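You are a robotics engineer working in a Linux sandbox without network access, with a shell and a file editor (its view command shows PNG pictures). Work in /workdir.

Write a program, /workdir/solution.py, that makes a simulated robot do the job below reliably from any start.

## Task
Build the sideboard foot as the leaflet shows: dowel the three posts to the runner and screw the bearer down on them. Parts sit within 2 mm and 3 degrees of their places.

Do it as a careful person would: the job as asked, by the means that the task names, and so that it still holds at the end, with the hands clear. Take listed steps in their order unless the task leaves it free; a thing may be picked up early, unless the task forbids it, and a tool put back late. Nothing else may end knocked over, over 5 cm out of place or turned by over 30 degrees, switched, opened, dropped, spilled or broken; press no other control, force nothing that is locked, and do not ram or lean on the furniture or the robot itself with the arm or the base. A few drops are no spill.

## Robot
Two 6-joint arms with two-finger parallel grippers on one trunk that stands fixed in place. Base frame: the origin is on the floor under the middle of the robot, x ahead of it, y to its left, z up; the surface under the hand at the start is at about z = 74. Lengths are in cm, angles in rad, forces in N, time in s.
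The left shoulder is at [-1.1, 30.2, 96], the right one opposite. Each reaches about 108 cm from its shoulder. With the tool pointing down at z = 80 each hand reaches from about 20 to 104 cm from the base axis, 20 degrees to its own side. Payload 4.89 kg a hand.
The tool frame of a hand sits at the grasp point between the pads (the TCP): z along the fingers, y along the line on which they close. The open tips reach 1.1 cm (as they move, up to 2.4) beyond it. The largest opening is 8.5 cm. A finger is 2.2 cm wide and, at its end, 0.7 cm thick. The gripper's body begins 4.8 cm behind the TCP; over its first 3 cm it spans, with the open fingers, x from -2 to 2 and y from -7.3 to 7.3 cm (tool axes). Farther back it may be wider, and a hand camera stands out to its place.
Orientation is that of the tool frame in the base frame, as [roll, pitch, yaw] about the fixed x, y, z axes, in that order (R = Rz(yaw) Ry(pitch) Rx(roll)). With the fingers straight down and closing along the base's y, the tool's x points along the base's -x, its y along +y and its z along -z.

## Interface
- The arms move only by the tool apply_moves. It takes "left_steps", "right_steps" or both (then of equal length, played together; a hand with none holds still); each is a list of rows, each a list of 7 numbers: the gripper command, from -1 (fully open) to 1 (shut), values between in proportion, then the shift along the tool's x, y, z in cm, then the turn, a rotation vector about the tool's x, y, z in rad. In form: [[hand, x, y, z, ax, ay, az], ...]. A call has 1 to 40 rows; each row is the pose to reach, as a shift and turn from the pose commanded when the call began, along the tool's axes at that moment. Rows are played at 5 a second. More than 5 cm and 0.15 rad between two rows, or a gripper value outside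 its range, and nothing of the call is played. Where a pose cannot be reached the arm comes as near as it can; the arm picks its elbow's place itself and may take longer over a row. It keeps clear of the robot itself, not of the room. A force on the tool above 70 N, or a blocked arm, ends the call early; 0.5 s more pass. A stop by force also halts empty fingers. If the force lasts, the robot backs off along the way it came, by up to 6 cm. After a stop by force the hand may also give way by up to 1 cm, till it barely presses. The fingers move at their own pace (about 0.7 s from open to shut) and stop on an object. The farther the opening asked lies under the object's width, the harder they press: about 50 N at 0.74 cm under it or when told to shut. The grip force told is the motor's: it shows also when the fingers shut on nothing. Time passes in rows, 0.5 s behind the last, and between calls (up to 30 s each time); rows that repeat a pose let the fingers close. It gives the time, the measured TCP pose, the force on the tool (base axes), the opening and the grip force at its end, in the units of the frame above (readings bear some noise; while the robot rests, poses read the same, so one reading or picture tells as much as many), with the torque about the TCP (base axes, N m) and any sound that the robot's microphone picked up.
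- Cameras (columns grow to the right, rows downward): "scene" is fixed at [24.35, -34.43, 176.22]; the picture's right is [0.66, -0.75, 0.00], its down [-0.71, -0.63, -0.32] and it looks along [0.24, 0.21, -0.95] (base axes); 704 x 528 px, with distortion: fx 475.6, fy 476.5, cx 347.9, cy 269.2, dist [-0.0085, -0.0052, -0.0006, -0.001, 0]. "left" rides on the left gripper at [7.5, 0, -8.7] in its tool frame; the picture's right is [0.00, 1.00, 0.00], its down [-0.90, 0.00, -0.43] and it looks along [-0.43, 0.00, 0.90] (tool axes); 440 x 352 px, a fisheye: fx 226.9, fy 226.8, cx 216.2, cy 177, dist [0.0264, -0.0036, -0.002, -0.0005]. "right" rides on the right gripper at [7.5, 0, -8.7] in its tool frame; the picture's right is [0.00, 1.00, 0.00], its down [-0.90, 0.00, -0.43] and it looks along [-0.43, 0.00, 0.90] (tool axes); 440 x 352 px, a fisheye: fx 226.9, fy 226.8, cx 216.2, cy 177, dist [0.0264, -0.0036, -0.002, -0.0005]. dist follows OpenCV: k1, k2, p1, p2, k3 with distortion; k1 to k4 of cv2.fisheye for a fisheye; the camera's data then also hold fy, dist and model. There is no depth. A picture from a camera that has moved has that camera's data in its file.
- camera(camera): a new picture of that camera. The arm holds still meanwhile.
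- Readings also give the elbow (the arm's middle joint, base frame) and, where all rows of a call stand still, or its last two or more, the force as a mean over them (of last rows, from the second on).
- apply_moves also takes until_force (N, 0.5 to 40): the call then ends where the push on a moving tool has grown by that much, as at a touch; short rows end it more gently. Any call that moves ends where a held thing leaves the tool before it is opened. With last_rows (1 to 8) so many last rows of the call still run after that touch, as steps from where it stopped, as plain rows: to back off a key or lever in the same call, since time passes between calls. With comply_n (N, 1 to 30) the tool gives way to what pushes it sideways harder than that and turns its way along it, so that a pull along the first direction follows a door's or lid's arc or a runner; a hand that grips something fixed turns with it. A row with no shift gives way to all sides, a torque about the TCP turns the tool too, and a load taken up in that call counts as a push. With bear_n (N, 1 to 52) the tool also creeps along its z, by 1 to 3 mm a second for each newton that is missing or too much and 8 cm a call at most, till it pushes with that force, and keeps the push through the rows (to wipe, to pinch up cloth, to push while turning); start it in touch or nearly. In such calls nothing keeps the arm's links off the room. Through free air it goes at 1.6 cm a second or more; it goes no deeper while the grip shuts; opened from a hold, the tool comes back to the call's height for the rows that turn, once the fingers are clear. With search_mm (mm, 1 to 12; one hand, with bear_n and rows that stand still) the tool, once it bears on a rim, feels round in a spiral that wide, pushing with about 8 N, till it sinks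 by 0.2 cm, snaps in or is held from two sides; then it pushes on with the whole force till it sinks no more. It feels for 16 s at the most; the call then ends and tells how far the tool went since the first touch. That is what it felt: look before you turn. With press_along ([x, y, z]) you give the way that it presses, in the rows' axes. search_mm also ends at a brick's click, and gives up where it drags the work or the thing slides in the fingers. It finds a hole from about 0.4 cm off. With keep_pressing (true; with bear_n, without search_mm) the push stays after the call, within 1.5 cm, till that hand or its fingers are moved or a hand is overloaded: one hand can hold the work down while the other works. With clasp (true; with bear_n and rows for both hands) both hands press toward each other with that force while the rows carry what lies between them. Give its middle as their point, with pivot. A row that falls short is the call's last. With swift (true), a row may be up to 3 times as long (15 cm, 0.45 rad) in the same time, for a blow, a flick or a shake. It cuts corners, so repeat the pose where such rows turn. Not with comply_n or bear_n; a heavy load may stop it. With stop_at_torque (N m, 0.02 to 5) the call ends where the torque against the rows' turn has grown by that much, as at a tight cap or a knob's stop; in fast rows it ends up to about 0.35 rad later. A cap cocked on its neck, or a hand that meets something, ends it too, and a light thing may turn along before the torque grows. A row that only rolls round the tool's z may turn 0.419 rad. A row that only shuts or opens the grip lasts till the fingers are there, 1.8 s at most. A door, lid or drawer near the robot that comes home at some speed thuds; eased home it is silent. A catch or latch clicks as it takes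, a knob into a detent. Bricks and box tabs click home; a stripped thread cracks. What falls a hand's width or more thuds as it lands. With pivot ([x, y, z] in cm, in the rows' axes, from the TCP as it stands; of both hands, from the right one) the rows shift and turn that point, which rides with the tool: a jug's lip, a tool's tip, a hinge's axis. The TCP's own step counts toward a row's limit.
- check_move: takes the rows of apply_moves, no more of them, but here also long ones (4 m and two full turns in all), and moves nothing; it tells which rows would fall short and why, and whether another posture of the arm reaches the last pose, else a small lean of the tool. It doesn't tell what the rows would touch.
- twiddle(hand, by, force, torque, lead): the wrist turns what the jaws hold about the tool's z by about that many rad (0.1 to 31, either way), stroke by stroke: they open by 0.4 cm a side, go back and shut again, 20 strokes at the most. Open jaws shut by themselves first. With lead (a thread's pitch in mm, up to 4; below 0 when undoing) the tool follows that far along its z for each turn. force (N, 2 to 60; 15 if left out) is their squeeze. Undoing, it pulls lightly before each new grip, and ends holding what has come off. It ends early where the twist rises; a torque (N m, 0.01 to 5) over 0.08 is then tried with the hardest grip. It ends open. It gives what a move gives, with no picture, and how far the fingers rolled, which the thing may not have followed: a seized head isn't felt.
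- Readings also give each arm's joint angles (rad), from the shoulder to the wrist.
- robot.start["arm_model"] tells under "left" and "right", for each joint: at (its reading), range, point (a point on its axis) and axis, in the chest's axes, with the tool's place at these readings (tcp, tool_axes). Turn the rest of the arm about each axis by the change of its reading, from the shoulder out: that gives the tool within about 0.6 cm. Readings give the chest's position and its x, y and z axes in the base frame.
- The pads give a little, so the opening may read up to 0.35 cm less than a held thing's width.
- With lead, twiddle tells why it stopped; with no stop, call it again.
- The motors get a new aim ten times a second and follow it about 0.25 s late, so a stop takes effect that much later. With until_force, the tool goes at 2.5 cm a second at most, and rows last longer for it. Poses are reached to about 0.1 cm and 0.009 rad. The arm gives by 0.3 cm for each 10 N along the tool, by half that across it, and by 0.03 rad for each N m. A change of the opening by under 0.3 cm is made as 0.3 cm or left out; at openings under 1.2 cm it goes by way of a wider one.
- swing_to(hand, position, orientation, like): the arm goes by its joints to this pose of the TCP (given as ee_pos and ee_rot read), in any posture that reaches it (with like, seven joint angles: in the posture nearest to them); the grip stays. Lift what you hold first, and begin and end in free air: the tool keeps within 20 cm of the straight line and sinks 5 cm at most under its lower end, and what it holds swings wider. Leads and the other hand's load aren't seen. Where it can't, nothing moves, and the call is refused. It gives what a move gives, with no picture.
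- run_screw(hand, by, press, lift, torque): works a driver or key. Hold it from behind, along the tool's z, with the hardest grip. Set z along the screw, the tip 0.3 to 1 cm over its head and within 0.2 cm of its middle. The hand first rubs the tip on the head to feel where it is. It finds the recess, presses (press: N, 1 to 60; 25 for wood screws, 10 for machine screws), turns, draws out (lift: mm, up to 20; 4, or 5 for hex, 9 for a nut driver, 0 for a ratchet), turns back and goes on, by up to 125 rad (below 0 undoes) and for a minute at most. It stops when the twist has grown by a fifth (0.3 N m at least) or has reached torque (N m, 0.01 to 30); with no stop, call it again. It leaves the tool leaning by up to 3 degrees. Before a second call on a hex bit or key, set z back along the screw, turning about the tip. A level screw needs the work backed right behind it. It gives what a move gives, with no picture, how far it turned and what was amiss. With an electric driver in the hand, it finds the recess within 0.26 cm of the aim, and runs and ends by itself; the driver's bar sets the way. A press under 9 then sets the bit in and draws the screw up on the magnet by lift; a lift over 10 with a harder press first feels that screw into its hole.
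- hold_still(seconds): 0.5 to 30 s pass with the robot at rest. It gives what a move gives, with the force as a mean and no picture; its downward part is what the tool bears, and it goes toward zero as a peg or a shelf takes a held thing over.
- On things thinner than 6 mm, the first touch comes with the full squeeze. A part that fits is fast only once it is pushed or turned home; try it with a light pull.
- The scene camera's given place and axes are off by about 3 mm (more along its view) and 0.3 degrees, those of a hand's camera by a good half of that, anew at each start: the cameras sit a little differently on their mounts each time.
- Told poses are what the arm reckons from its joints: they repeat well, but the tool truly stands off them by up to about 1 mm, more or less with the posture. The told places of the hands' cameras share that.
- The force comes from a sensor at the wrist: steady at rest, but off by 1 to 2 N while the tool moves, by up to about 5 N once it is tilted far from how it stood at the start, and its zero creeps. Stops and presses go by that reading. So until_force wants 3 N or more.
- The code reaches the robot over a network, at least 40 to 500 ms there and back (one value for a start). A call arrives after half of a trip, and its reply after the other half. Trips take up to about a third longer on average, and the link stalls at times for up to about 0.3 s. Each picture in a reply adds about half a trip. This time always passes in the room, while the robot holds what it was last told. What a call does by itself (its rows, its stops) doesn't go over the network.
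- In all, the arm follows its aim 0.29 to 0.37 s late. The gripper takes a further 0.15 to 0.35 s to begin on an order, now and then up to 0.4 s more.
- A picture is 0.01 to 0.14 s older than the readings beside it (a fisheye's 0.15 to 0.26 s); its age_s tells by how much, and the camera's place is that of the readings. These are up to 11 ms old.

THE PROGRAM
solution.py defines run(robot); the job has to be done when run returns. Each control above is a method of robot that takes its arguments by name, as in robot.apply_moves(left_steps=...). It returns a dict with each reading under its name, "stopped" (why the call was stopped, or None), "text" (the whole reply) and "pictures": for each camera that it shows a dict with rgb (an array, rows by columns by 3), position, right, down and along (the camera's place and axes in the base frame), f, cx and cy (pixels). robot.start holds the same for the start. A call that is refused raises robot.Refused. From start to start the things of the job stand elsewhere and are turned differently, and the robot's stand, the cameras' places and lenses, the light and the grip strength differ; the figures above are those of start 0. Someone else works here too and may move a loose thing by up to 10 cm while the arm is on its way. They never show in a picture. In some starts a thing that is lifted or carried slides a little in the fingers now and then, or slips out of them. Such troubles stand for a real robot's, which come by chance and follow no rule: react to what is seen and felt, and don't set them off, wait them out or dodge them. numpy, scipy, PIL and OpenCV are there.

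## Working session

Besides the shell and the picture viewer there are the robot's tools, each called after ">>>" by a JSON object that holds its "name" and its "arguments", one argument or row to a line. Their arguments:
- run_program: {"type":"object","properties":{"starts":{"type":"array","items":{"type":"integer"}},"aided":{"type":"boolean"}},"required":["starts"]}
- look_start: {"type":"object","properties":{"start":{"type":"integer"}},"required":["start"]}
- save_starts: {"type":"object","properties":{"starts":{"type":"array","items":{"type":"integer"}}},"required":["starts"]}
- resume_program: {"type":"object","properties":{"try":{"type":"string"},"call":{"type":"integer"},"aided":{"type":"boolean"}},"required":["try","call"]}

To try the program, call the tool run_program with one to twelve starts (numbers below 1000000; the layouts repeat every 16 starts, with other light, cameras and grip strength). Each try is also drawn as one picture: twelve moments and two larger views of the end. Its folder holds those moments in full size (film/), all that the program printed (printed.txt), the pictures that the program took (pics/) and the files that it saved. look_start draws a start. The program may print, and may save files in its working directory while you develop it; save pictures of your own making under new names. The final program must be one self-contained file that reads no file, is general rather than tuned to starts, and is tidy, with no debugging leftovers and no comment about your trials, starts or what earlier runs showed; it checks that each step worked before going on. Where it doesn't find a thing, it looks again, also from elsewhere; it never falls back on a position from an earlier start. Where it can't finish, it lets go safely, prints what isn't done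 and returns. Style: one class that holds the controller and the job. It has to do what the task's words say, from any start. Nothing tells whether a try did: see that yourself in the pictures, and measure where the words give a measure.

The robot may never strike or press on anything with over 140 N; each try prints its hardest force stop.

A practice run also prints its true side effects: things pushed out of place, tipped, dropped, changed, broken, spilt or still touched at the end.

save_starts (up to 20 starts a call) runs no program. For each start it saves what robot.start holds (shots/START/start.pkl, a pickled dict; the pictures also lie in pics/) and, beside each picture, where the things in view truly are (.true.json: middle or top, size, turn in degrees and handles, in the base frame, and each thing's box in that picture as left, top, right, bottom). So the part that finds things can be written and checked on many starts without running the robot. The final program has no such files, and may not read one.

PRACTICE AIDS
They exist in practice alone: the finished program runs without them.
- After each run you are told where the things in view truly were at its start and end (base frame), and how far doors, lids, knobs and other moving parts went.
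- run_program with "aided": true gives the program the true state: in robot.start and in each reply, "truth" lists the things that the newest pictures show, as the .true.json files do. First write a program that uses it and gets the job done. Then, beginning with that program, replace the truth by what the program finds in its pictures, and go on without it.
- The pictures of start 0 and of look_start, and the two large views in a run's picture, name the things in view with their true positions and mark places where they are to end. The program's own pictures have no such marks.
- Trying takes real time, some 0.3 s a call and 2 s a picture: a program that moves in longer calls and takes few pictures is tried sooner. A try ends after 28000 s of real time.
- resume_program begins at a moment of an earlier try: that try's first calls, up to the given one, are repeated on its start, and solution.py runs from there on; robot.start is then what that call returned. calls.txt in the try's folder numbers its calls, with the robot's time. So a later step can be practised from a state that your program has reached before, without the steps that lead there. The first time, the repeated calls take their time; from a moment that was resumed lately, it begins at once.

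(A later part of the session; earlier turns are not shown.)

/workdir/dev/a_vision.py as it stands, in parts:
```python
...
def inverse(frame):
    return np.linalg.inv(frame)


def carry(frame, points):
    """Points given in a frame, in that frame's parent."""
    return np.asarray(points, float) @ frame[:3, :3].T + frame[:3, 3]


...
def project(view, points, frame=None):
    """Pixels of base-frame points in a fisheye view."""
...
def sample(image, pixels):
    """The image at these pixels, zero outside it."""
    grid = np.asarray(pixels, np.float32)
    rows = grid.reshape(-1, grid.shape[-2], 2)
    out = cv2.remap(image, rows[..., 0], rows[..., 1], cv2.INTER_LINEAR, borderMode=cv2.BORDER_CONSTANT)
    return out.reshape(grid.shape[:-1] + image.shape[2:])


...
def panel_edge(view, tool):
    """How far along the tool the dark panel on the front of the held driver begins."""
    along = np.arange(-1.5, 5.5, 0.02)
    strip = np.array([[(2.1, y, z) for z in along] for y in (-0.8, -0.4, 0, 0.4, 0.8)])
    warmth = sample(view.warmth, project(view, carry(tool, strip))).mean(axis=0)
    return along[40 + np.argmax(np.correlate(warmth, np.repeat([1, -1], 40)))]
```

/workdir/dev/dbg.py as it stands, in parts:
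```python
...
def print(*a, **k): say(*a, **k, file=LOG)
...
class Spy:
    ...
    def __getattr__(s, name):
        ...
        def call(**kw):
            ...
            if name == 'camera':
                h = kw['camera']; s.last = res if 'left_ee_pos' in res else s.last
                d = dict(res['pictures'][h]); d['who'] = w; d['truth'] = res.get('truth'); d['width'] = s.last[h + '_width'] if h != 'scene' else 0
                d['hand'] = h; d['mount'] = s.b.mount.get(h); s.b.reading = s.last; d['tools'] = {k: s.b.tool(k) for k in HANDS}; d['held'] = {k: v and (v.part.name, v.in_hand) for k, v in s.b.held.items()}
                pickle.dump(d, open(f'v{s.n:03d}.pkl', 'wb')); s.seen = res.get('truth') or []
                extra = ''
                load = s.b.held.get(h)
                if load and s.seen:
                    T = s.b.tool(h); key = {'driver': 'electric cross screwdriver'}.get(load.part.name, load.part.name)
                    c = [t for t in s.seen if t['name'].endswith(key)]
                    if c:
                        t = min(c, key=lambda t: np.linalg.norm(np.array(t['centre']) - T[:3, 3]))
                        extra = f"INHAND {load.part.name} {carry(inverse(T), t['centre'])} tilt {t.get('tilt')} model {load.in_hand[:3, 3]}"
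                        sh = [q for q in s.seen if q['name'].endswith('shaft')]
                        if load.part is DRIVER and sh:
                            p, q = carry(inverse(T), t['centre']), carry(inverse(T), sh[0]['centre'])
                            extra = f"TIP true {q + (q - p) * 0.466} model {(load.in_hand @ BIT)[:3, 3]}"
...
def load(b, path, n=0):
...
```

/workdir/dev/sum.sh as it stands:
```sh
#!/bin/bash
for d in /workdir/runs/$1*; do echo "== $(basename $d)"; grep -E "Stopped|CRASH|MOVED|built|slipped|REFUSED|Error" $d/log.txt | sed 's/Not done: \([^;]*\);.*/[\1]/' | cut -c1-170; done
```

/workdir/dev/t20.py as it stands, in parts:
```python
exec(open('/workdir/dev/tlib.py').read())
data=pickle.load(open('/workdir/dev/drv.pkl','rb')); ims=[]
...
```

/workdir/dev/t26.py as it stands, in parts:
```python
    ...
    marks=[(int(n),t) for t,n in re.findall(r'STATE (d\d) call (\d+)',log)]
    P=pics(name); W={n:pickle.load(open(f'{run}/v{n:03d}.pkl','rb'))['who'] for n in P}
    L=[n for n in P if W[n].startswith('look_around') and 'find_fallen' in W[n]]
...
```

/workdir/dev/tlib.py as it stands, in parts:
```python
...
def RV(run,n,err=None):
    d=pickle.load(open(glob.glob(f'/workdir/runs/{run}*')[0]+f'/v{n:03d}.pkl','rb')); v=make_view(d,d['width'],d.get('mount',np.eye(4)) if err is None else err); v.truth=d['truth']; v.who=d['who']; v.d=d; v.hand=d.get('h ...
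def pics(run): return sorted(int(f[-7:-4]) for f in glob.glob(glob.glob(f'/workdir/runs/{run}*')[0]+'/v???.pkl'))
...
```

```bash
cd /workdir; bash dev/sum.sh 032; grep -c "run_driver" runs/032*/log.txt
```

```text
== 032_start138
MOVED narrow post [50.4, 25.3, 77.0] 122.0 -> [55.2, 17.4, 77.0] 134.0
The foot is built.
== 032_start139
The bearer has slipped out of the fingers.
Stopped: the bearer cannot be made out. [lay the bearer on the posts]
== 032_start140
Stopped: not all parts and tools are found. [find the parts]
== 032_start141
REFUSED run_screw the controller broke the call off; the robot may have moved
The foot is built.
== 032_start142
The foot is built.
== 032_start143
The foot is built.
== 032_start144
The wide post has slipped out of the fingers.
The foot is built.
== 032_start145
The foot is built.
== 032_start146
Stopped: the driver does not go into its block. [drive the right screw]
== 032_start147
The foot is built.
== 032_start148
The wide post has slipped out of the fingers.
The wide post has slipped out of the fingers.
The bearer has slipped out of the fingers.
Stopped: the bearer cannot be made out. [lay the bearer on the posts]
== 032_start149
The foot is built.
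runs/032_start138/log.txt:10
runs/032_start139/log.txt:0
runs/032_start140/log.txt:0
runs/032_start141/log.txt:13
runs/032_start142/log.txt:7
runs/032_start143/log.txt:6
runs/032_start144/log.txt:7
runs/032_start145/log.txt:6
runs/032_start146/log.txt:2
runs/032_start147/log.txt:8
runs/032_start148/log.txt:0
runs/032_start149/log.txt:6
```

```bash
cd /workdir; awk '/STEP 9/{f=1} f' runs/032_start139/log.txt | cut -c1-220 | head -50; echo ======; awk '/STEP 9/{f=1} f' runs/032_start148/log.txt | cut -c1-220 | head -40
```

```text
STEP 9 lay the bearer on the posts
#240 t429 l travel<watch<set_bearer [48.24 -7.   90.96] F [-0.1  0.2 -1. ] w 0.0 g 41 
#241 pic l watch<set_bearer<persist 
   fit runner q0.83 n[202 245] m0 d [ 0.07 -0.06  0.  ] [ 0.   0.  -0.3] err [-0.1  -0.05  0.  ] fit_thing<watch<set_bearer<per
#242 t431 l travel<watch<take_bearer<set_bearer [32.11 -5.99 90.97] F [ 0.   0.8 -0.9] w 7.51 g 0 
#243 pic l watch<take_bearer<set_bearer<persist 
   fit bearer q1.00 n[84 56] m3 d [0.03 0.18 0.  ] [ 0.   0.  -0.1] err [-0.07 -0.03 -0.  ] fit_thing<watch<take_bearer<se
#244 t436 l travel<close_on<take_bearer<set_bearer [27.38 -6.02 81.92] F [-0.5 -0.2 -0.8] w 7.51 g 0 
#245 t439 l lower<close_on<take_bearer<set_bearer [27.43 -6.06 76.37] F [-0.4  0.5 -0.1] w 7.51 g 0 
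#246 t441 l jaws<close_on<take_bearer<set_bearer<persist [27.42 -6.07 76.39] F [-0.4  0.1  0.1] w 5.01 g 50 
#247 pic l take_bearer<set_bearer<persist<finish 
   fit bearer q0.75 n[22  4] m1 d [0.01 0.01 0.  ] [ 0.   0.  -0.2] err [-0.06 -0.04 -0.  ] fit_thing<take_bearer<set_bear
#248 t443 l take_bearer<set_bearer<persist [27.45 -6.05 79.38] F [-0.5  0.3 -3.4] w 5.01 g 50 
#249 t444 l travel<watch<lay_bearer<set_bearer [34.68 -7.08 89.99] F [-0.1  0.3 -1.5] w 0.08 g 2 stopped in row 5 (left hand): the held thing left the tool; the commanded pose is now the measured one
      | heard: thud, thud, thud
#250 t447 l jaws<check_loads<travel [34.69 -7.08 90.  ] F [-0.1  0.4 -1.7] w 8.52 g 0 
The bearer has slipped out of the fingers.
#251 t452 l travel<look_around<find_again<recover [ 38.63 -18.06 101.99] F [-0.6  0.3 -1. ] w 8.52 g 0 
#252 pic l look_around<find_again<recover<persist 
#253 t454 l travel<look_around<find_again<recover [ 48.69  -7.11 101.98] F [-0.5 -0.3 -1.6] w 8.52 g 0 
#254 pic l look_around<find_again<recover<persist 
#255 t456 l travel<look_around<find_again<recover [ 38.62   3.88 102.02] F [ 0.   0.6 -1.2] w 8.52 g 0 
#256 pic l look_around<find_again<recover<persist 
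#257 t459 l travel<look_around<find_again<recover [ 33.99  -7.12 102.  ] F [-0.2  0.7 -1. ] w 8.52 g 0 
#258 pic l look_around<find_again<recover<persist 
   fit bearer q0.00 n[0 0] m0 d [ 0. -0.  0.] [0. 0. 0.] err [25.02 -1.03 69.4 ] fit_thing<find_again<recover<p
   fit bearer q0.00 n[18 72] m0 d [0. 0. 0.] [0. 0. 0.] err [25.02  5.72 69.4 ] fit_thing<find_again<recover<p
STATE 9 call 258
STEP 9 lay the bearer on the posts
#259 t462 l travel<watch<set_bearer [48.28 -7.18 91.01] F [-0.2 -0.1 -0.5] w 8.52 g 0 
#260 pic l watch<set_bearer<persist 
   fit runner q0.83 n[183 231] m0 d [ 0.02 -0.01  0.  ] [ 0.  0. -0.] err [-0.11 -0.07  0.  ] fit_thing<watch<set_bearer<per
#261 t464 l travel<watch<take_bearer<set_bearer [39.71 -7.08 91.01] F [ 0.   0.8 -1. ] w 7.51 g 0 
#262 pic l watch<take_bearer<set_bearer<persist 
   fit bearer q0.12 n[84 56] m0 d [0.34 0.35 0.  ] [ 0.   0.  -2.5] err [16.63  0.38 69.4 ] fit_thing<watch<take_bearer<se
#263 t467 l travel<look_around<find_again<watch [ 38.67 -18.09 102.02] F [ 0.3  0.  -0.8] w 7.51 g 0 
#264 pic l look_around<find_again<watch<take_bearer<set_bearer 
#265 t470 l travel<look_around<find_again<watch [ 48.66  -7.06 102.01] F [-0.8  0.3 -1.3] w 7.51 g 0 
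#266 pic l look_around<find_again<watch<take_bearer<set_bearer 
#267 t472 l travel<look_around<find_again<watch [ 38.65   3.94 101.94] F [ 0.   1.1 -0.6] w 7.51 g 0 
#268 pic l look_around<find_again<watch<take_bearer<set_bearer 
#269 t474 l travel<look_around<find_again<watch [ 33.99  -7.1  101.99] F [ 0.7  1.2 -0.5] w 7.51 g 0 
#270 pic l look_around<find_again<watch<take_bearer<set_bearer 
   fit bearer q0.00 n[0 0] m0 d [0. 0. 0.] [0. 0. 0.] err [25.02  2.22 69.4 ] fit_thing<find_again<watch<tak
   fit bearer q0.15 n[28 75] m0 d [-0.38 -0.95  0.  ] [0.  0.  1.3] err [24.07 -4.16 69.4 ] fit_thing<find_again<watch<tak
#271 t477 l travel<watch<take_bearer<set_bearer [39.67 -7.05 91.05] F [-0.2  0.7 -0.7] w 7.51 g 0 
#272 pic l watch<take_bearer<set_bearer<persist 
   fit bearer q0.06 n[56 44] m0 d [ 0.35 -0.26  0.  ] [ 0.   0.  -6.4] err [16.01  0.37 69.4 ] fit_thing<watch<take_bearer<se
#273 t480 l travel<look_around<find_again<watch [ 38.62 -18.14 101.99] F [-0.4  0.9 -1.2] w 7.51 g 0 
#274 pic l look_around<find_again<watch<take_bearer<set_bearer 
======
STEP 9 lay the bearer on the posts
#331 t561 l travel<watch<set_bearer [51.27 -7.81 90.99] F [-0.2  0.   0.9] w 0.0 g 37 
#332 pic l watch<set_bearer<persist 
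   fit runner q0.84 n[182 232] m0 d [0.03 0.01 0.  ] [ 0.  0. -0.] err [-0.05  0.04  0.  ] fit_thing<watch<set_bearer<per
#333 t564 l travel<watch<take_bearer<set_bearer [ 32.45 -17.37  90.96] F [-0.4 -0.1  0.7] w 7.57 g 0 
#334 pic l watch<take_bearer<set_bearer<persist 
   fit bearer q1.00 n[84 56] m3 d [-0.05 -0.04  0.  ] [ 0.   0.  -0.2] err [-0.06  0.09 -0.  ] fit_thing<watch<take_bearer<se
#335 t568 l travel<close_on<take_bearer<set_bearer [ 27.44 -17.14  81.84] F [0.  0.3 0.9] w 7.57 g 0 
#336 t571 l lower<close_on<take_bearer<set_bearer [ 27.48 -17.18  76.36] F [0.  0.1 1. ] w 7.57 g 0 
#337 t573 l jaws<close_on<take_bearer<set_bearer<persist [ 27.47 -17.19  76.37] F [ 0.  -0.1  1. ] w 4.99 g 56 
#338 pic l take_bearer<set_bearer<persist<finish 
   fit bearer q0.75 n[22  4] m1 d [-0.01  0.03  0.  ] [ 0.   0.  -0.2] err [-0.03  0.1  -0.  ] fit_thing<take_bearer<set_bear
#339 t574 l take_bearer<set_bearer<persist [ 27.45 -17.18  79.3 ] F [-0.3  0.1 -1.4] w 4.99 g 56 
#340 t575 l travel<watch<lay_bearer<set_bearer [ 28.86 -15.51  89.87] F [-0.7  0.2  1.1] w 0.0 g 31 stopped in row 4 (left hand): the held thing left the tool; the commanded pose is now the measured one
      | heard: thud
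#341 t578 l jaws<check_loads<travel [ 28.89 -15.49  89.87] F [-0.4 -0.2  0.9] w 8.5 g 0 
The bearer has slipped out of the fingers.
#342 t582 l travel<look_around<find_again<recover [ 34.03 -26.5  101.98] F [-0.6  0.2  0.3] w 8.5 g 0 
#343 pic l look_around<find_again<recover<persist 
#344 t584 l travel<look_around<find_again<recover [ 42.87 -15.53 101.97] F [-0.1 -0.1  0.6] w 8.5 g 0 
#345 pic l look_around<find_again<recover<persist 
#346 t586 l travel<look_around<find_again<recover [ 34.06  -4.49 102.01] F [-0.4  0.   0.3] w 8.5 g 0 
#347 pic l look_around<find_again<recover<persist 
#348 t588 l travel<look_around<find_again<recover [ 34.05 -15.49 101.99] F [0.1 0.2 0.8] w 8.5 g 0 
#349 pic l look_around<find_again<recover<persist 
   fit bearer q0.00 n[0 0] m0 d [-0.  0.  0.] [0. 0. 0.] err [28.91  8.99 69.6 ] fit_thing<find_again<recover<p
   fit bearer q0.19 n[1 6] m0 d [0.22 0.05 0.  ] [ 0.   0.  -0.8] err [31.15 15.51 69.6 ] fit_thing<find_again<recover<p
STATE 9 call 349
STEP 9 lay the bearer on the posts
#350 t591 l travel<watch<set_bearer [51.31 -7.84 90.99] F [-0.2  0.1  0.7] w 8.5 g 0 
#351 pic l watch<set_bearer<persist 
   fit runner q0.89 n[167 230] m0 d [0.04 0.   0.  ] [ 0.  0. -0.] err [-0.06 -0.01  0.  ] fit_thing<watch<set_bearer<per
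#352 t594 l travel<watch<take_bearer<set_bearer [ 33.88 -15.82  91.01] F [-0.1  0.4  0.6] w 7.53 g 0 
#353 pic l watch<take_bearer<set_bearer<persist 
   fit bearer q0.12 n[84 56] m0 d [0.25 1.24 0.  ] [ 0.  0. -5.] err [12.89  1.66 69.6 ] fit_thing<watch<take_bearer<se
#354 t596 l travel<look_around<find_again<watch [ 34.06 -26.53 101.99] F [-0.4 -0.3  0.4] w 7.53 g 0 
#355 pic l look_around<find_again<watch<take_bearer<set_bearer 
#356 t598 l travel<look_around<find_again<watch [ 42.89 -15.52 101.99] F [ 0.  -0.1  0.6] w 7.53 g 0 
#357 pic l look_around<find_again<watch<take_bearer<set_bearer 
#358 t600 l travel<look_around<find_again<watch [ 34.04  -4.53 101.95] F [-0.2 -0.2  0.4] w 7.53 g 0 
```

View /workdir/runs/032_start139/film.png

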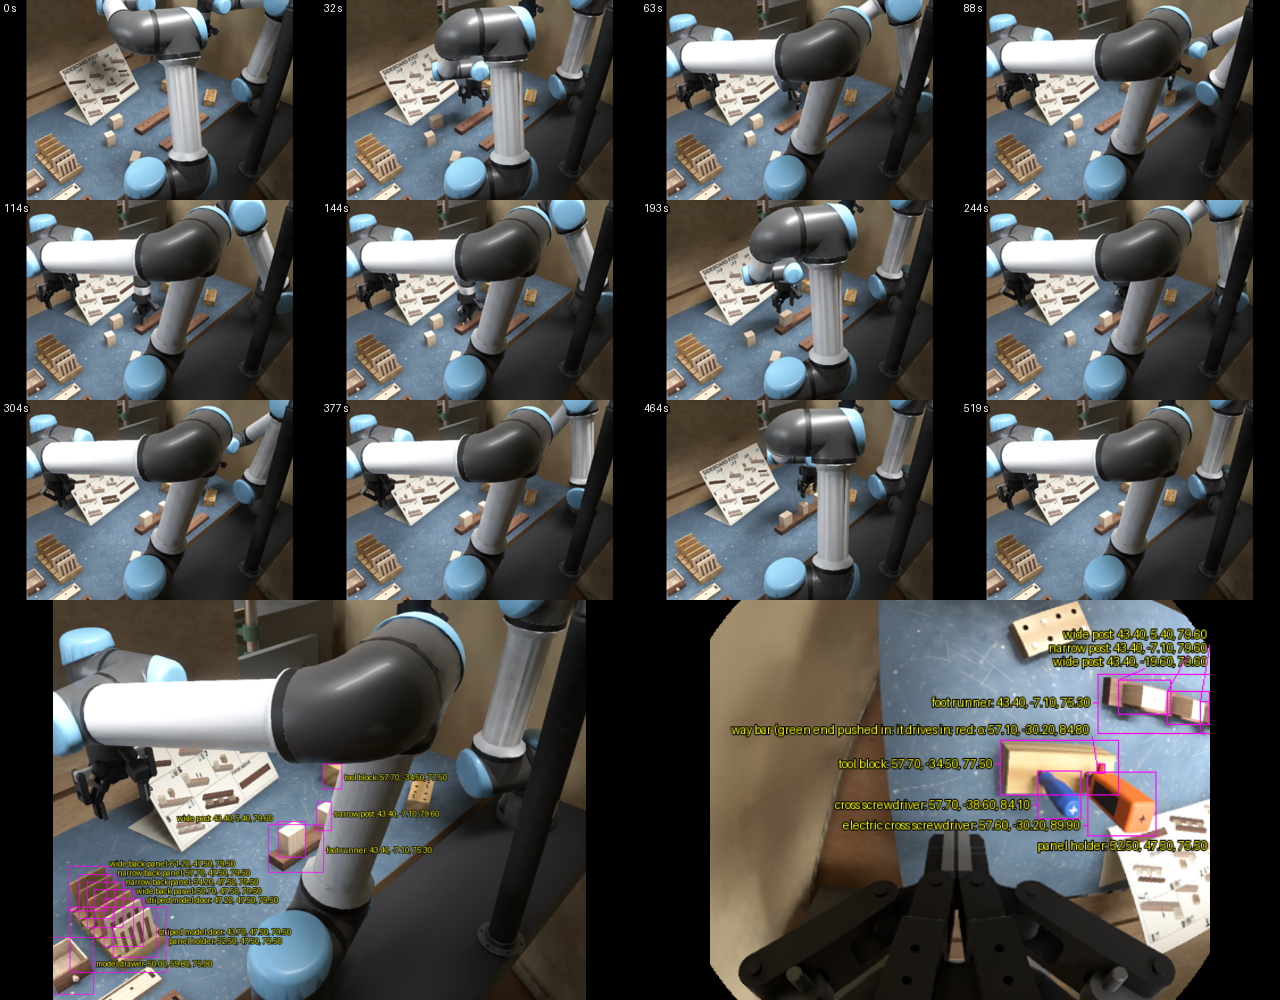

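```bash
cd /workdir; grep -h -B4 -A1 "held thing left" runs/*/log.txt | grep -v "pic \|fit " | cut -c1-150 | sed 's/the commanded.*//' | head -70
```

```text
#124 t271 l jaws<close_on<take_post<set_post [60.49 13.58 78.44] F [ 0.5  0.4 -0.1] w 4.0 g 41 
#125 t273 l take_post<set_post [60.48 13.58 81.44] F [ 0.2  0.1 -1.3] w 4.0 g 40 
#127 t276 l travel<watch<insert_post<set_post [59.17 -8.72 86.92] F [-0.2  0.2 -0.3] w 0.0 g 32 stopped in row 9 (left hand): the held thing left the 
Stopped: the narrow post has slipped out of the left hand. Not done: set the middle post; set a dowel for the right post; set a dowel for the right po
--
#220 t383 l travel<watch<lay_bearer<set_bearer [31.58 -5.6  93.23] F [-0.6  0.4  0. ] w 1.48 g 2 stopped in row 4 (left hand): the held thing left the
Stopped: the bearer has slipped out of the left hand. Not done: lay the bearer on the posts; take the driver; drive the right screw; drive the left sc
--
#227 t415 l lower<close_on<take_bearer<set_bearer [38.88 -9.77 76.51] F [ 0.7  0.  -0.4] w 7.56 g 0 
#228 t418 l jaws<close_on<take_bearer<set_bearer<persist [38.89 -9.77 76.52] F [-0.8  0.1  3.9] w 5.0 g 50 
#230 t419 l take_bearer<set_bearer<persist [38.85 -9.77 79.53] F [ 0.1  0.3 -0.8] w 3.92 g 0 stopped in row 2 (left hand): the held thing left the too
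#231 t422 l jaws<let_go<persist<finish [38.85 -9.77 79.51] F [ 0.   0.  -0.9] w 8.48 g 0 
--
#215 t377 l lower<close_on<take_post<set_post [33.27 26.12 77.66] F [-0.5 -0.6  0.3] w 7.63 g 0 
#216 t378 l settle<close_on<take_post<set_post [33.22 26.01 77.65] F [-0.2 -0.4  0.6] w 7.63 g 0 
#217 t381 l jaws<close_on<take_post<set_post<persist [33.2  26.01 77.67] F [-0.3 -0.2  0.5] w 5.59 g 50 
#218 t382 l take_post<set_post<persist [33.22 26.02 80.69] F [-0.4 -0.3 -0.7] w 5.59 g 50 
#219 t384 l travel<watch<insert_post<set_post [36.65 16.14 91.49] F [-0.3  0.1  0. ] w 0.0 g 41 stopped in row 7 (left hand): the held thing left the 
      | heard: thud
--
#131 t251 l travel<close_on<shift_post<stand_up [57.83 28.04 81.99] F [ 0.1 -0.4  0.3] w 5.84 g 0 
#132 t254 l lower<close_on<shift_post<stand_up [57.84 28.08 76.54] F [ 0.  -0.3  0.7] w 5.84 g 0 
#133 t256 l jaws<close_on<shift_post<stand_up [57.83 28.09 76.54] F [ 0.3 -0.4  0.8] w 3.99 g 53 
#134 t258 l shift_post<stand_up [57.83 28.07 80.97] F [ 0.1 -0.3 -0.7] w 3.99 g 53 
#135 t262 l travel<shift_post<stand_up [40.66 22.19 88.77] F [ 1.   0.1 -0.2] w 0.28 g 2 stopped in row 16 (left hand): the held thing left the tool; 
      | heard: thud
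--
   tumbled narrow post q0.93 at [40.01 21.97 75.89] up [1.   0.   0.01] z [ 0.54 -0.84  0.01] err [-0.09 -0.03 -0.11] ([6.0, 4.0, 3.6], 90)
#237 t456 l travel<close_on<shift_post<stand_up [40.46 21.1  82.08] F [ 3.1 -2.5  0.2] w 5.42 g 0 
#238 t458 l lower<close_on<shift_post<stand_up [40.5  21.14 76.57] F [ 2.9 -2.1  0.4] w 5.42 g 0 
#239 t460 l jaws<close_on<shift_post<stand_up [40.5  21.13 76.58] F [ 2.5 -2.3  0.7] w 3.6 g 53 
#240 t462 l shift_post<stand_up [40.46 21.15 81.06] F [ 2.7 -2.3 -0.4] w 0.0 g 26 stopped in row 3 (left hand): the held thing left the tool; the comm
CRASH Traceback (most recent call last):
--
#246 t441 l jaws<close_on<take_bearer<set_bearer<persist [27.42 -6.07 76.39] F [-0.4  0.1  0.1] w 5.01 g 50 
#248 t443 l take_bearer<set_bearer<persist [27.45 -6.05 79.38] F [-0.5  0.3 -3.4] w 5.01 g 50 
#249 t444 l travel<watch<lay_bearer<set_bearer [34.68 -7.08 89.99] F [-0.1  0.3 -1.5] w 0.08 g 2 stopped in row 5 (left hand): the held thing left the
      | heard: thud, thud, thud
--
#209 t365 l settle<close_on<take_post<set_post [70.35 13.92 77.59] F [ 0.3 -0.8 -0.2] w 7.64 g 0 
#210 t366 l settle<close_on<take_post<set_post [70.46 13.86 77.58] F [ 0.4 -1.  -0.4] w 7.64 g 0 
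#211 t368 l jaws<close_on<take_post<set_post<persist [70.46 13.86 77.6 ] F [ 0.1 -0.7 -0.2] w 5.61 g 48 
#212 t370 l take_post<set_post<persist [70.43 13.87 80.6 ] F [ 0.1 -0.2 -1.7] w 5.61 g 48 
#213 t371 l travel<watch<insert_post<set_post [68.29  6.66 86.89] F [-0.1 -0.7 -0.5] w 0.53 g 2 stopped in row 5 (left hand): the held thing left the 
#214 t373 l jaws<check_loads<travel [68.3   6.7  86.86] F [ 0.2 -0.1 -0.8] w 8.53 g 0 
--
#114 t187 l lower<close_on<take_post<set_post [56.65 16.91 77.69] F [-0.1  0.   0.7] w 7.64 g 0 
#115 t188 l settle<close_on<take_post<set_post [56.74 16.94 77.69] F [-0.4  0.1  0.8] w 7.64 g 0 
#116 t191 l jaws<close_on<take_post<set_post<persist [56.73 16.93 77.69] F [-0.3  0.1  0.6] w 5.62 g 57 
#117 t192 l take_post<set_post<persist [56.75 16.96 80.69] F [-0.3 -0.1 -0.2] w 5.62 g 56 
#118 t194 l travel<watch<insert_post<set_post [54.48  9.81 87.  ] F [ 0.1 -0.1  0.4] w 1.76 g 1 stopped in row 5 (left hand): the held thing left the 
#119 t196 l jaws<check_loads<travel [54.47  9.81 86.98] F [-0.4  0.   0.7] w 8.5 g 0 
--
   spot [60. 18. 74.] 0.0 5.2 s
#136 t225 l travel<close_on<shift_post<stand_up<recover [56.16  6.05 83.16] F [-0.3  0.1  0.7] w 7.84 g 0 
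#137 t228 l lower<close_on<shift_post<stand_up<recover [56.2   5.98 77.64] F [-0.3 -0.4  0.8] w 7.84 g 0 
#138 t230 l jaws<close_on<shift_post<stand_up<recover<pe [56.2   5.98 77.66] F [-0.3  0.1  0.9] w 6.01 g 55 
#139 t231 l shift_post<stand_up<recover<persist [56.18  5.99 82.11] F [-0.1 -0.1  0.3] w 4.6 g 2 stopped in row 3 (left hand): the held thing left the
#140 t233 l jaws<check_loads<shift_post [56.19  5.99 82.12] F [-0.5 -0.5  0.5] w 8.5 g 0 
--
#337 t573 l jaws<close_on<take_bearer<set_bearer<persist [ 27.47 -17.19  76.37] F [ 0.  -0.1  1. ] w 4.99 g 56 
#339 t574 l take_bearer<set_bearer<persist [ 27.45 -17.18  79.3 ] F [-0.3  0.1 -1.4] w 4.99 g 56 
#340 t575 l travel<watch<lay_bearer<set_bearer [ 28.86 -15.51  89.87] F [-0.7  0.2  1.1] w 0.0 g 31 stopped in row 4 (left hand): the held thing left 
      | heard: thud
```

```bash
cd /workdir; awk '/STEP 10/{f=1} f' runs/032_start146/log.txt | cut -c1-230 | sed -n '12,75p'
```

```text
#287 t575 r jaws<close_on<take_driver<take_screw<set_scr [ 61.98 -36.36  93.61] F [ 1.7 -1.3  0.2] w 4.21 g 47 
#288 pic r take_driver<take_screw<set_screw<persist INHAND driver [ 0.01 -0.01  3.71] tilt 1 model [-0.    0.    2.36]
#289 t578 r take_driver<take_screw<set_screw [ 61.91 -36.34 101.61] F [ 0.1 -0.4 -3.1] w 4.21 g 47 
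#290 t582 r travel<watch<watch_slot<take_screw [ 47.75 -35.9  104.68] F [ 0.  -0.2 -2.9] w 4.21 g 46 
#291 pic r watch<watch_slot<take_screw<set_screw TIP true [ 0.04 -0.07 18.93] model [-0.    0.   18.98]
   fit stand q1.00 n[56 40] m0 d [-0.    0.01  0.  ] [0. 0. 0.] err [] fit_thing<watch<watch_slot<tak
#292 t584 r take_screw<set_screw<persist [ 42.82 -35.93 103.68] F [ 0.5 -0.1 -2.7] w 4.21 g 47 
#293 t586 r bring_bit<take_screw<set_screw<persist [ 42.73 -35.94  99.5 ] F [-0.1  0.5 -2.7] w 4.21 g 46 
#294 t588 r lower<bring_bit<take_screw<set_screw [ 42.75 -35.96  98.36] F [ 0.   0.2 -2.7] w 4.21 g 47 
#295 t632 r run_driver<take_screw<set_screw<persist<fini [ 42.77 -35.97  99.76] rot [179.69   0.11 114.2 ] F [ 0.1 -0.1 -3. ] w 4.21 g 46 
#296 t634 r take_screw<set_screw<persist [ 42.74 -35.97 102.78] F [ 0.3 -0.5 -3.8] w 4.21 g 46 
#297 t636 r take_screw<set_screw<persist [ 42.73 -35.97 105.78] F [ 0.4 -0.3 -3. ] w 4.21 g 46 
#298 t640 r travel<watch<watch_slot<take_screw [ 47.95 -35.86 104.74] F [ 0.1 -0.1 -3.4] w 4.21 g 46 
#299 pic r watch<watch_slot<take_screw<set_screw TIP true [ 0.06  0.01 18.99] model [-0.  0. 19.]
   fit stand q1.00 n[56 40] m0 d [0.02 0.01 0.  ] [ 0.  0. -0.] err [] fit_thing<watch<watch_slot<tak
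#300 t643 r travel<watch<watch_hole<drive_screw [ 61.09 -21.42 112.53] F [ 0.4 -0.3 -3. ] w 4.21 g 46 
#301 pic r watch<watch_hole<drive_screw<set_screw TIP true [-0.01 -0.11 18.93] model [-0.    0.   19.02]
   fit runner q0.92 n[84 50] m0 d [-0.08 -0.14  0.  ] [ 0.   0.  -0.2] err [-0.18  0.08  0.  ] fit_thing<watch<watch_hole<dri
#302 t646 r bring_bit<drive_screw<set_screw<persist [ 56.87 -21.39 109.37] F [ 0.2 -0.1 -2.7] w 4.21 g 46 
#303 t648 r lower<bring_bit<drive_screw<set_screw [ 56.95 -21.4  108.14] F [ 0.3 -0.1 -2. ] w 4.21 g 46 
#304 t678 r run_driver<drive_screw<set_screw<persist<fin [ 56.84 -21.2  103.3 ] rot [-179.58    0.92 -178.2 ] F [ 0.4  0.4 -3.6] w 4.21 g 46 the twist has grown
      | heard: click
#305 pic r drive_screw<set_screw<persist<finish TIP true [ 0.11 -0.11 19.05] model [-0.    0.   19.06]
#306 t680 r rise<drive_screw<set_screw<persist [ 56.83 -21.23 109.59] F [ 0.5 -0.1 -3.1] w 4.21 g 47 
#307 t682 r travel<watch<watch_hole<drive_screw [ 61.04 -21.41 112.54] F [ 0.4  0.7 -3.4] w 4.21 g 46 
#308 pic r watch<watch_hole<drive_screw<set_screw TIP true [ 0.1  -0.08 18.99] model [-0.    0.   19.02]
   fit runner q0.60 n[84 46] m0 d [-0.08  0.44  0.  ] [0.  0.  1.9] err [0.24 0.25 0.  ] fit_thing<watch<watch_hole<dri
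#309 t686 r travel<watch<return_driver<set_screw [ 63.49 -33.83 109.43] F [ 0.1 -0.1 -2.7] w 4.21 g 46 
#310 pic r watch<return_driver<set_screw<persist TIP true [ 0.12  0.07 19.39] model [-0.56  0.18 18.97]
   fit tool block q0.98 n[40 24] m0 d [ 0.01 -0.09  0.  ] [0.  0.  0.3] err [] fit_thing<watch<return_driver<
#311 t689 r bring_bit<return_driver<set_screw<persist [ 62.   -36.33 101.91] F [ 0.6 -0.1 -2.7] w 4.21 g 46 
#312 t691 r lower<bring_bit<return_driver<set_screw [ 62.02 -36.35 100.73] F [ 0.6 -0.3 -2.4] w 4.21 g 46 
#313 t692 r settle<bring_bit<return_driver<set_screw [ 61.86 -36.22 100.71] F [ 0.3 -0.1 -3. ] w 4.21 g 45 
#314 t694 r settle<bring_bit<return_driver<set_screw [ 61.81 -36.29 100.71] F [ 0.1  0.2 -3.2] w 4.21 g 46 
#315 t695 r lower<return_driver<set_screw<persist [ 61.83 -36.27 100.38] F [ 0.6  0.2 -2.1] w 4.21 g 46 TOUCH
#316 t697 r rise<return_driver<set_screw<persist [ 61.83 -36.31 103.24] F [ 0.1  0.1 -3.2] w 4.21 g 46 
#317 t699 r travel<watch<return_driver<set_screw [ 63.54 -33.88 109.61] F [ 0.6 -0.2 -3.2] w 4.21 g 46 
#318 pic r watch<return_driver<set_screw<persist TIP true [ 0.23 -0.07 19.37] model [-0.56  0.18 19.21]
   fit tool block q0.96 n[39 24] m0 d [-0.07 -0.03  0.  ] [ 0.   0.  -0.1] err [] fit_thing<watch<return_driver<
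#319 t702 r bring_bit<return_driver<set_screw<persist [ 61.7  -36.55 101.97] F [ 0.2  0.3 -2.8] w 4.21 g 46 
#320 t704 r lower<bring_bit<return_driver<set_screw [ 61.69 -36.58 100.79] F [ 0.3  0.5 -2.4] w 4.21 g 46 
#321 t706 r lower<return_driver<set_screw<persist [ 61.68 -36.55 100.41] F [ 0.6  0.3 -1.6] w 4.21 g 46 TOUCH
#322 t707 r rise<return_driver<set_screw<persist [ 61.66 -36.55 103.26] F [ 0.1 -0.2 -2.7] w 4.21 g 46 
#323 t709 r travel<watch<return_driver<set_screw [ 63.75 -33.7  109.61] F [ 0.2  0.  -2.5] w 4.21 g 46 
#324 pic r watch<return_driver<set_screw<persist TIP true [ 0.21 -0.02 19.37] model [-0.56  0.18 19.25]
   fit tool block q0.98 n[38 23] m0 d [0.04 0.02 0.  ] [0.  0.  0.1] err [] fit_thing<watch<return_driver<
#325 t712 r bring_bit<return_driver<set_screw<persist [ 62.04 -36.09 102.02] F [ 0.4  0.3 -3.2] w 4.21 g 46 
#326 t714 r lower<bring_bit<return_driver<set_screw [ 62.03 -36.08 100.82] F [ 0.5 -0.1 -2.6] w 4.21 g 46 
#327 t716 r lower<return_driver<set_screw<persist [ 62.06 -36.08 100.39] F [ 0.7 -0.1 -2. ] w 4.21 g 46 TOUCH
#328 t717 r rise<return_driver<set_screw<persist [ 62.02 -36.08 103.3 ] F [ 0.5  0.  -2.9] w 4.21 g 46 
#329 t719 r travel<watch<return_driver<set_screw [ 63.42 -33.74 109.77] F [ 0.1 -0.1 -3.2] w 4.21 g 46 
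#330 pic r watch<return_driver<set_screw<persist TIP true [ 0.21 -0.01 19.28] model [-0.56  0.18 19.33]
   fit tool block q0.98 n[45 25] m0 d [ 0.01 -0.03  0.  ] [ 0.   0.  -0.1] err [] fit_thing<watch<return_driver<
#331 t722 r bring_bit<return_driver<set_screw<persist [ 61.7  -36.79 102.09] F [ 0.1 -0.3 -2.5] w 4.21 g 46 
#332 t724 r lower<bring_bit<return_driver<set_screw [ 61.71 -36.83 100.86] F [ 0.4  0.  -2.5] w 4.21 g 46 
#333 t726 r settle<bring_bit<return_driver<set_screw [ 61.63 -36.61 100.89] F [ 0.4 -0.7 -2.9] w 4.21 g 46 
#334 t727 r lower<return_driver<set_screw<persist [ 61.6  -36.56 100.42] F [-0.1  0.1 -1.6] w 4.21 g 46 TOUCH
#335 t729 r rise<return_driver<set_screw<persist [ 61.6  -36.56 103.27] F [ 0.  -0.4 -3. ] w 4.21 g 46 
#336 t731 r travel<watch<return_driver<set_screw [ 63.49 -33.96 109.71] F [ 0.4  0.2 -3.7] w 4.21 g 46 
#337 pic r watch<return_driver<set_screw<persist TIP true [ 0.11 -0.01 19.37] model [-0.56  0.18 19.33]
   fit tool block q0.98 n[37 25] m0 d [0.03 0.01 0.  ] [0.  0.  0.2] err [] fit_thing<watch<return_driver<
#338 t734 r bring_bit<return_driver<set_screw<persist [ 62.16 -35.84 102.09] F [ 0.5 -0.2 -2.8] w 4.21 g 46 
#339 t736 r lower<bring_bit<return_driver<set_screw [ 62.12 -35.82 100.86] F [ 0.8 -0.7 -2.8] w 4.21 g 46 
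#340 t738 r lower<return_driver<set_screw<persist [ 62.19 -35.79  99.37] F [ 0.3  0.6 -2.9] w 4.21 g 46 TOUCH
```

```bash
cd /workdir; for d in runs/032_start1{38,41,42,43,44,45,47,49}; do echo $d; awk '/STEP 10/{f=1} f' $d/log.txt | grep -E "STEP|TIP|run_driver|REFUSED|take_driver<.*INHAND|fit runner|^ +\|" | sed -E 's/<set_(screw|middle_screw)[^ ]*//; s/pic r //; s/ +/ /g; s/F \[[^]]*\] w [0-9.]+ g [0-9]+//; s/fit_thing.*//; s/rot \[[^]]*\]//' | cut -c1-130 | awk '{printf "%s\n",$0}' > /tmp/$(basename $d).txt; done; cat /tmp/032_start147.txt
```

```text
runs/032_start138
runs/032_start141
runs/032_start142
runs/032_start143
runs/032_start144
runs/032_start145
runs/032_start147
runs/032_start149
STEP 10 drive the right screw
#276 take_driver<take_screw INHAND driver [ 0.09 -0.08 3.83] tilt 1 model [0. 0. 2.48]
#279 watch<watch_slot<take_screw TIP true [ 0.01 -0.26 19.05] model [ 0. 0. 19.1]
#284 t508 r run_driver<take_screw [ 34.87 -30.88 99.88]   
#288 watch<watch_slot<take_screw TIP true [ 0.1 -0.14 19.09] model [ 0. 0. 18.98]
#290 watch<watch_hole<drive_screw TIP true [ 0.04 -0.08 19.05] model [ 0. 0. 18.96]
 fit runner q0.87 n[84 50] m0 d [-0.03 0. 0. ] [ 0. 0. -0.] err [-0.12 0. 0. ] 
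#293 t549 r run_driver<drive_screw [ 42.04 -16.36 103.36]   the twist has grown
 | heard: click
#294 drive_screw TIP true [-0.06 -0.13 18.96] model [ 0. 0. 18.98]
#297 watch<watch_hole<drive_screw TIP true [ 0.01 -0.03 19.07] model [ 0. 0. 18.88]
 fit runner q0.92 n[84 46] m0 d [-0.06 -0.03 0. ] [ 0. 0. -0.1] err [-0.14 0.06 0. ] 
#299 watch<return_driver TIP true [ 0.01 -0.08 19.07] model [ 0.22 -0.03 18.94]
STEP 11 drive the left screw
#313 take_driver<take_screw INHAND driver [ 0.02 -0.02 3.73] tilt 2 model [-0. 0. 2.38]
#316 watch<watch_slot<take_screw TIP true [-0.36 -0.25 18.97] model [-0. 0. 19.]
#320 t690 r run_driver<take_screw [ 34.69 -37.75 97.03]   the bit has found no recess
#324 watch<watch_slot<take_screw TIP true [-0.53 -0.14 18.97] model [-0. 0. 18.9]
#328 t739 r run_driver<take_screw [ 33.97 -37.39 99.53]   
#332 watch<watch_slot<take_screw TIP true [-0.48 -0.1 18.91] model [-0. 0. 18.92]
#334 watch<watch_hole<drive_screw TIP true [-0.48 0. 18.97] model [-0. 0. 18.86]
 fit runner q0.76 n[84 46] m0 d [0.09 0.04 0. ] [0. 0. 0.2] err [-0.1 -0.03 0. ] 
#341 t809 r run_driver<drive_screw [ 43.51 8.59 103.24]   it turns freely and follows no thread
#342 drive_screw TIP true [-0.28 -0.11 18.88] model [-0. 0. 18.88]
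#345 watch<watch_hole<drive_screw TIP true [-0.36 -0.01 18.82] model [-0. 0. 18.82]
 fit runner q0.81 n[84 46] m0 d [-0.08 -0. 0. ] [0. 0. 0.1] err [-0.1 0.05 0. ] 
#348 t842 r run_driver<drive_screw [ 43.13 8.8 102.8 ]   the twist has grown
 | heard: click
#349 drive_screw TIP true [-0.16 -0.07 18.85] model [-0. 0. 18.78]
#352 watch<watch_hole<drive_screw TIP true [-0.3 -0.03 18.87] model [-0. 0. 18.76]
 fit runner q0.77 n[84 42] m0 d [ 0.14 -0.14 0. ] [ 0. 0. -0.2] err [-0.15 0.01 0. ] 
STEP 12 drive the middle screw
#354 watch<watch_slot<take_screw TIP true [-0.18 -0.11 18.89] model [ 0.04 -0.09 18.76]
#359 t887 r run_driver<take_screw [ 37.51 -39.36 99.47]   
#363 watch<watch_slot<take_screw TIP true [-0.07 -0.1 18.95] model [ 0.04 -0.09 18.78]
 fit runner q0.91 n[109 57] m0 d [-0.03 0.04 0. ] [ 0. 0. -0.2] err [-0.11 0.04 0. ] 
#374 watch<watch_hole<drive_screw TIP true [-0.17 -0.02 18.9 ] model [ 0.04 -0.09 18.68]
 fit runner q0.94 n[84 48] m0 d [-0.02 0.05 0. ] [ 0. 0. -0.2] err [-0.06 -0.04 0. ] 
#377 t948 r run_driver<drive_screw [ 42.6 -3.67 103.15]   the twist has grown
 | heard: click
#378 drive_screw TIP true [-0.07 0.08 18.9 ] model [ 0.04 -0.09 18.68]
#381 watch<watch_hole<drive_screw TIP true [ 0.04 -0.1 18.86] model [ 0.04 -0.09 18.58]
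 fit runner q0.95 n[84 44] m0 d [-0.03 0.01 0. ] [0. 0. 0.8] err [-0.05 -0.01 0. ] 
STEP 13 put the driver back
#386 watch<return_driver<persist TIP true [ 0.14 -0. 18.88] model [ 0.1 0.01 18.58]
STEP 14 check the foot
 fit runner q0.95 n[454 632] m0 d [ 0.03 -0.04 0. ] [ 0. 0. -0.1] err [-0.1 -0.04 0. ] 
```

```bash
cd /workdir; cat dev/show.py; python3 dev/show.py 032_start147 3 3 150,100,290,240 316 324 332 334 345 352
```

```text
import sys,cv2,numpy as np,pickle,glob
run=glob.glob(f'/workdir/runs/{sys.argv[1]}*')[0]; cols=int(sys.argv[2]); sc=float(sys.argv[3]); crop=[int(c) for c in sys.argv[4].split(',')] if ',' in sys.argv[4] else None
ims=[]
for n in sys.argv[5 if crop else 4:]:
    im=pickle.load(open(f'{run}/v{int(n):03d}.pkl','rb'))['rgb'][...,::-1]
    if im.shape[0]!=352: im=cv2.resize(im,(440,352))
    if crop: im=im[crop[1]:crop[3],crop[0]:crop[2]]
    im=cv2.resize(im,None,fx=sc,fy=sc,interpolation=cv2.INTER_CUBIC); cv2.putText(im,n,(4,14),0,0.5,(0,255,255),1); ims.append(im)
while len(ims)%cols: ims.append(ims[0]*0)
cv2.imwrite('/workdir/pics/a.png',np.vstack([np.hstack(ims[i:i+cols]) for i in range(0,len(ims),cols)]))
```

View /workdir/pics/a.png

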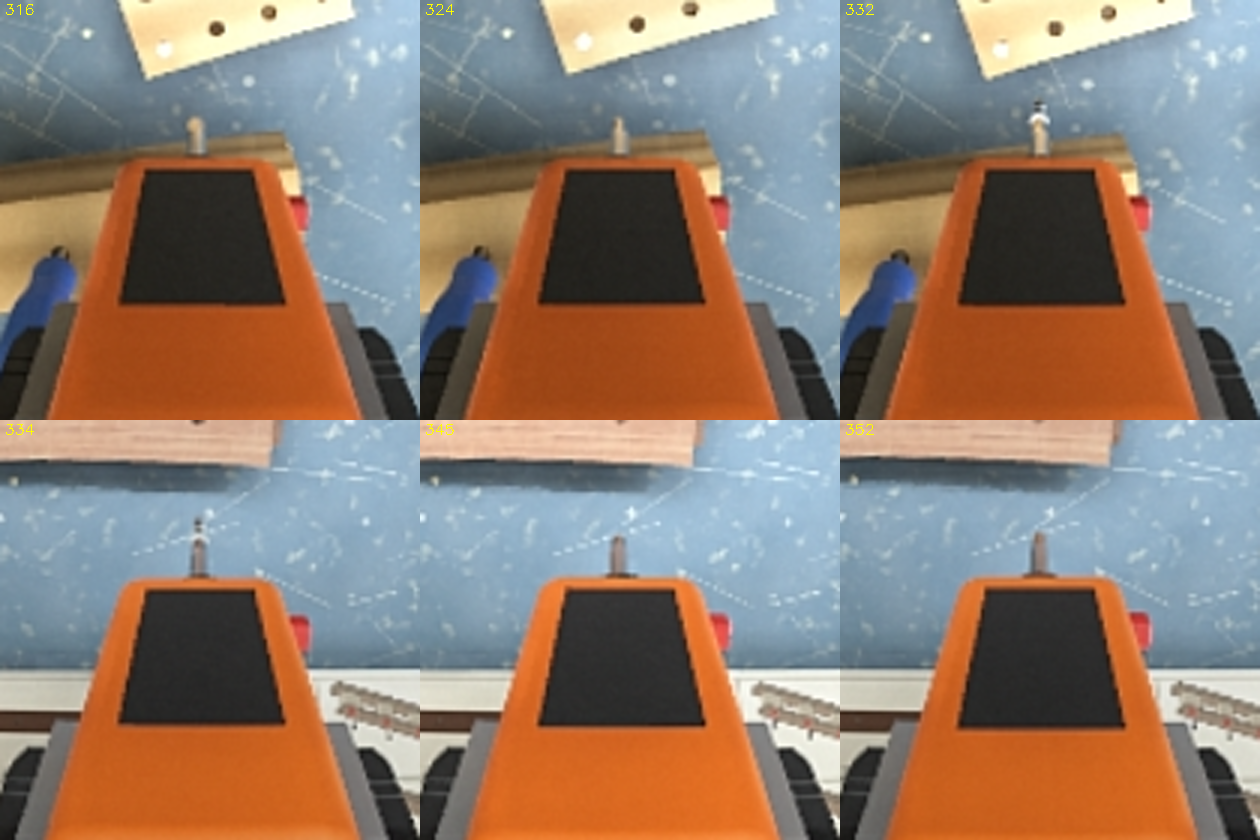

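```bash
cd /workdir; cat > dev/t27.py <<'EOF'
exec(open('/workdir/dev/tlib.py').read())
data=[]
for run in sorted(glob.glob('/workdir/runs/032*')+glob.glob('/workdir/runs/02[4-9]*')):
    name=os.path.basename(run)
    for n in pics(name):
        d=pickle.load(open(f'{run}/v{n:03d}.pkl','rb'))
        if d.get('hand')!='right' or not d.get('held') or not d['held']['right'] or d['held']['right'][0]!='driver' or not d['truth']: continue
        T=d['tools']['right']
        p=[t for t in d['truth'] if t['name']=='electric cross screwdriver']; q=[t for t in d['truth'] if t['name'].endswith('shaft')]
        if not p or not q: continue
        p,q=carry(inverse(T),p[0]['centre']),carry(inverse(T),q[0]['centre'])
        data.append((name,n,p,q+(q-p)*0.466,d['held']['right'][1],d['who']))
pickle.dump(data,open('/workdir/dev/drv2.pkl','wb')); print(len(data))
def edge(view,pts):
    w=sample(view.warmth,project(view,carry(view.tool,pts))).mean(axis=0); g=np.abs(np.convolve(w,np.repeat([1,-1],10),'same')); g[:12]=g[-12:]=0; return np.argmax(g)
for name,n,p,tip,ih,who in data[::12]:
    v=RV(name,n); z0=panel_edge(v,v.tool)
    al=np.arange(z0+2,z0+7,0.02); s=np.array([[(2.1,y,z) for z in al] for y in (-.6,0,.6)]); w=sample(v.warmth,project(v,carry(v.tool,s))).mean(0); z1=al[np.argmax(w>0.35)]
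    ws=[]
    for z in (z0+.4,z1-.4):
        ys=np.arange(-1.9,1.9,.005); w=sample(v.warmth,project(v,carry(v.tool,np.array([[(2.1,y,z) for y in ys]]))))[0]; k=ys[w<0.35]; ws+= [k.max()-k.min(),(k.max()+k.min())/2]
    print(name,n,'tip',tip,'p',p,'z0',round(z0-p[2],2),'len',round(z1-z0,2),np.round(ws,2))
EOF
python3 dev/t27.py
```

```text
265
024_start120 261 tip [-0.002 -0.16  18.996] p [-0.068  0.006  3.75 ] z0 -3.47 len 6.08 [ 3.79 -0.    3.03 -0.38]
024_start121 279 tip [ 0.058 -0.076 18.92 ] p [0.027 0.046 3.82 ] z0 -3.52 len 6.16 [ 3.12  0.33  3.79 -0.  ]
024_start122 248 tip [ 0.032 -0.053 18.937] p [ 0.032 -0.078  3.69 ] z0 -3.45 len 6.1 [ 3.79 -0.    3.79 -0.  ]
024_start124 259 tip [ 0.065 -0.084 18.946] p [0.038 0.071 3.7  ] z0 -3.48 len 6.04 [ 3.14 -0.33  3.79 -0.  ]
024_start125 269 tip [-0.029 -0.081 18.947] p [-0.099 -0.12   3.7  ] z0 -3.62 len 6.04 [ 3.79 -0.    3.79 -0.  ]
026_start125 273 tip [ 0.062 -0.061 19.16 ] p [ 0.092 -0.037  4.06 ] z0 -3.5 len 6.14 [ 3.13  0.33  3.79 -0.  ]
029_start125 324 tip [-0.04  -0.03  18.986] p [-0.04  -0.054  3.74 ] z0 -3.68 len 6.04 [ 3.79 -0.    3.79 -0.  ]
032_start138 289 tip [-0.109  0.023 18.86 ] p [0.008 0.076 3.76 ] z0 -3.54 len 6.04 [ 3.79 -0.    3.79 -0.  ]
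032_start138 364 tip [-0.322 -0.042 19.835] p [-0.028 -0.027  4.59 ] z0 -3.39 len 5.74 [ 3.79 -0.    3.79 -0.  ]
032_start141 292 tip [ 0.654 -0.113 18.951] p [0.142 0.044 3.708] z0 -3.67 len 6.64 [3.15 0.32 3.18 0.3 ]
032_start141 352 tip [ 0.403  0.041 18.912] p [0.159 0.032 3.668] z0 -3.57 len 6.5 [3.14 0.32 3.12 0.33]
032_start141 427 tip [-0.158  0.12  18.906] p [-0.127  0.096  3.66 ] z0 -3.68 len 5.88 [ 3.79 -0.    3.79 -0.  ]
032_start142 326 tip [-0.469  0.07  18.977] p [-0.03  -0.023  3.73 ] z0 -3.43 len 5.68 [ 3.79 -0.    3.79 -0.  ]
032_start143 289 tip [ 0.011 -0.006 19.027] p [ 0.076 -0.053  3.78 ] z0 -3.58 len 6.7 [ 3.79 -0.    3.79 -0.  ]
032_start143 323 tip [ 0.078 -0.033 19.027] p [ 0.009 -0.032  3.78 ] z0 -3.6 len 6.22 [ 3.79 -0.    3.79 -0.  ]
032_start144 308 tip [ 0.079 -0.114 19.027] p [-0.012  0.013  3.78 ] z0 -3.5 len 6.14 [ 3.79 -0.    3.79 -0.  ]
032_start144 414 tip [ 0.127 -0.069 19.166] p [-0.02  -0.014  3.92 ] z0 -3.54 len 6.22 [3.13 0.33 3.13 0.33]
032_start145 298 tip [ 0.207  0.003 18.987] p [0.062 0.021 3.74 ] z0 -3.48 len 6.28 [ 3.79 -0.    3.79 -0.  ]
032_start146 310 tip [ 0.12   0.067 19.391] p [ 0.011 -0.023  4.133] z0 -3.73 len 6.22 [ 3.79 -0.    3.79 -0.  ]
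032_start147 288 tip [ 0.097 -0.136 19.087] p [-0.05  -0.014  3.84 ] z0 -3.52 len 6.26 [ 3.2  -0.3   3.1   0.34]
032_start147 352 tip [-0.295 -0.03  18.867] p [-0.033 -0.054  3.62 ] z0 -3.42 len 6.06 [ 3.19 -0.3   3.79 -0.  ]
032_start149 292 tip [ 0.108  0.08  19.026] p [0.179 0.057 3.779] z0 -3.38 len 6.16 [ 2.49 -0.01  3.12  0.33]
032_start149 391 tip [-0.257 -0.041 20.266] p [-0.129  0.044  5.019] z0 -3.68 len 5.82 [ 3.79 -0.    3.79 -0.  ]
```

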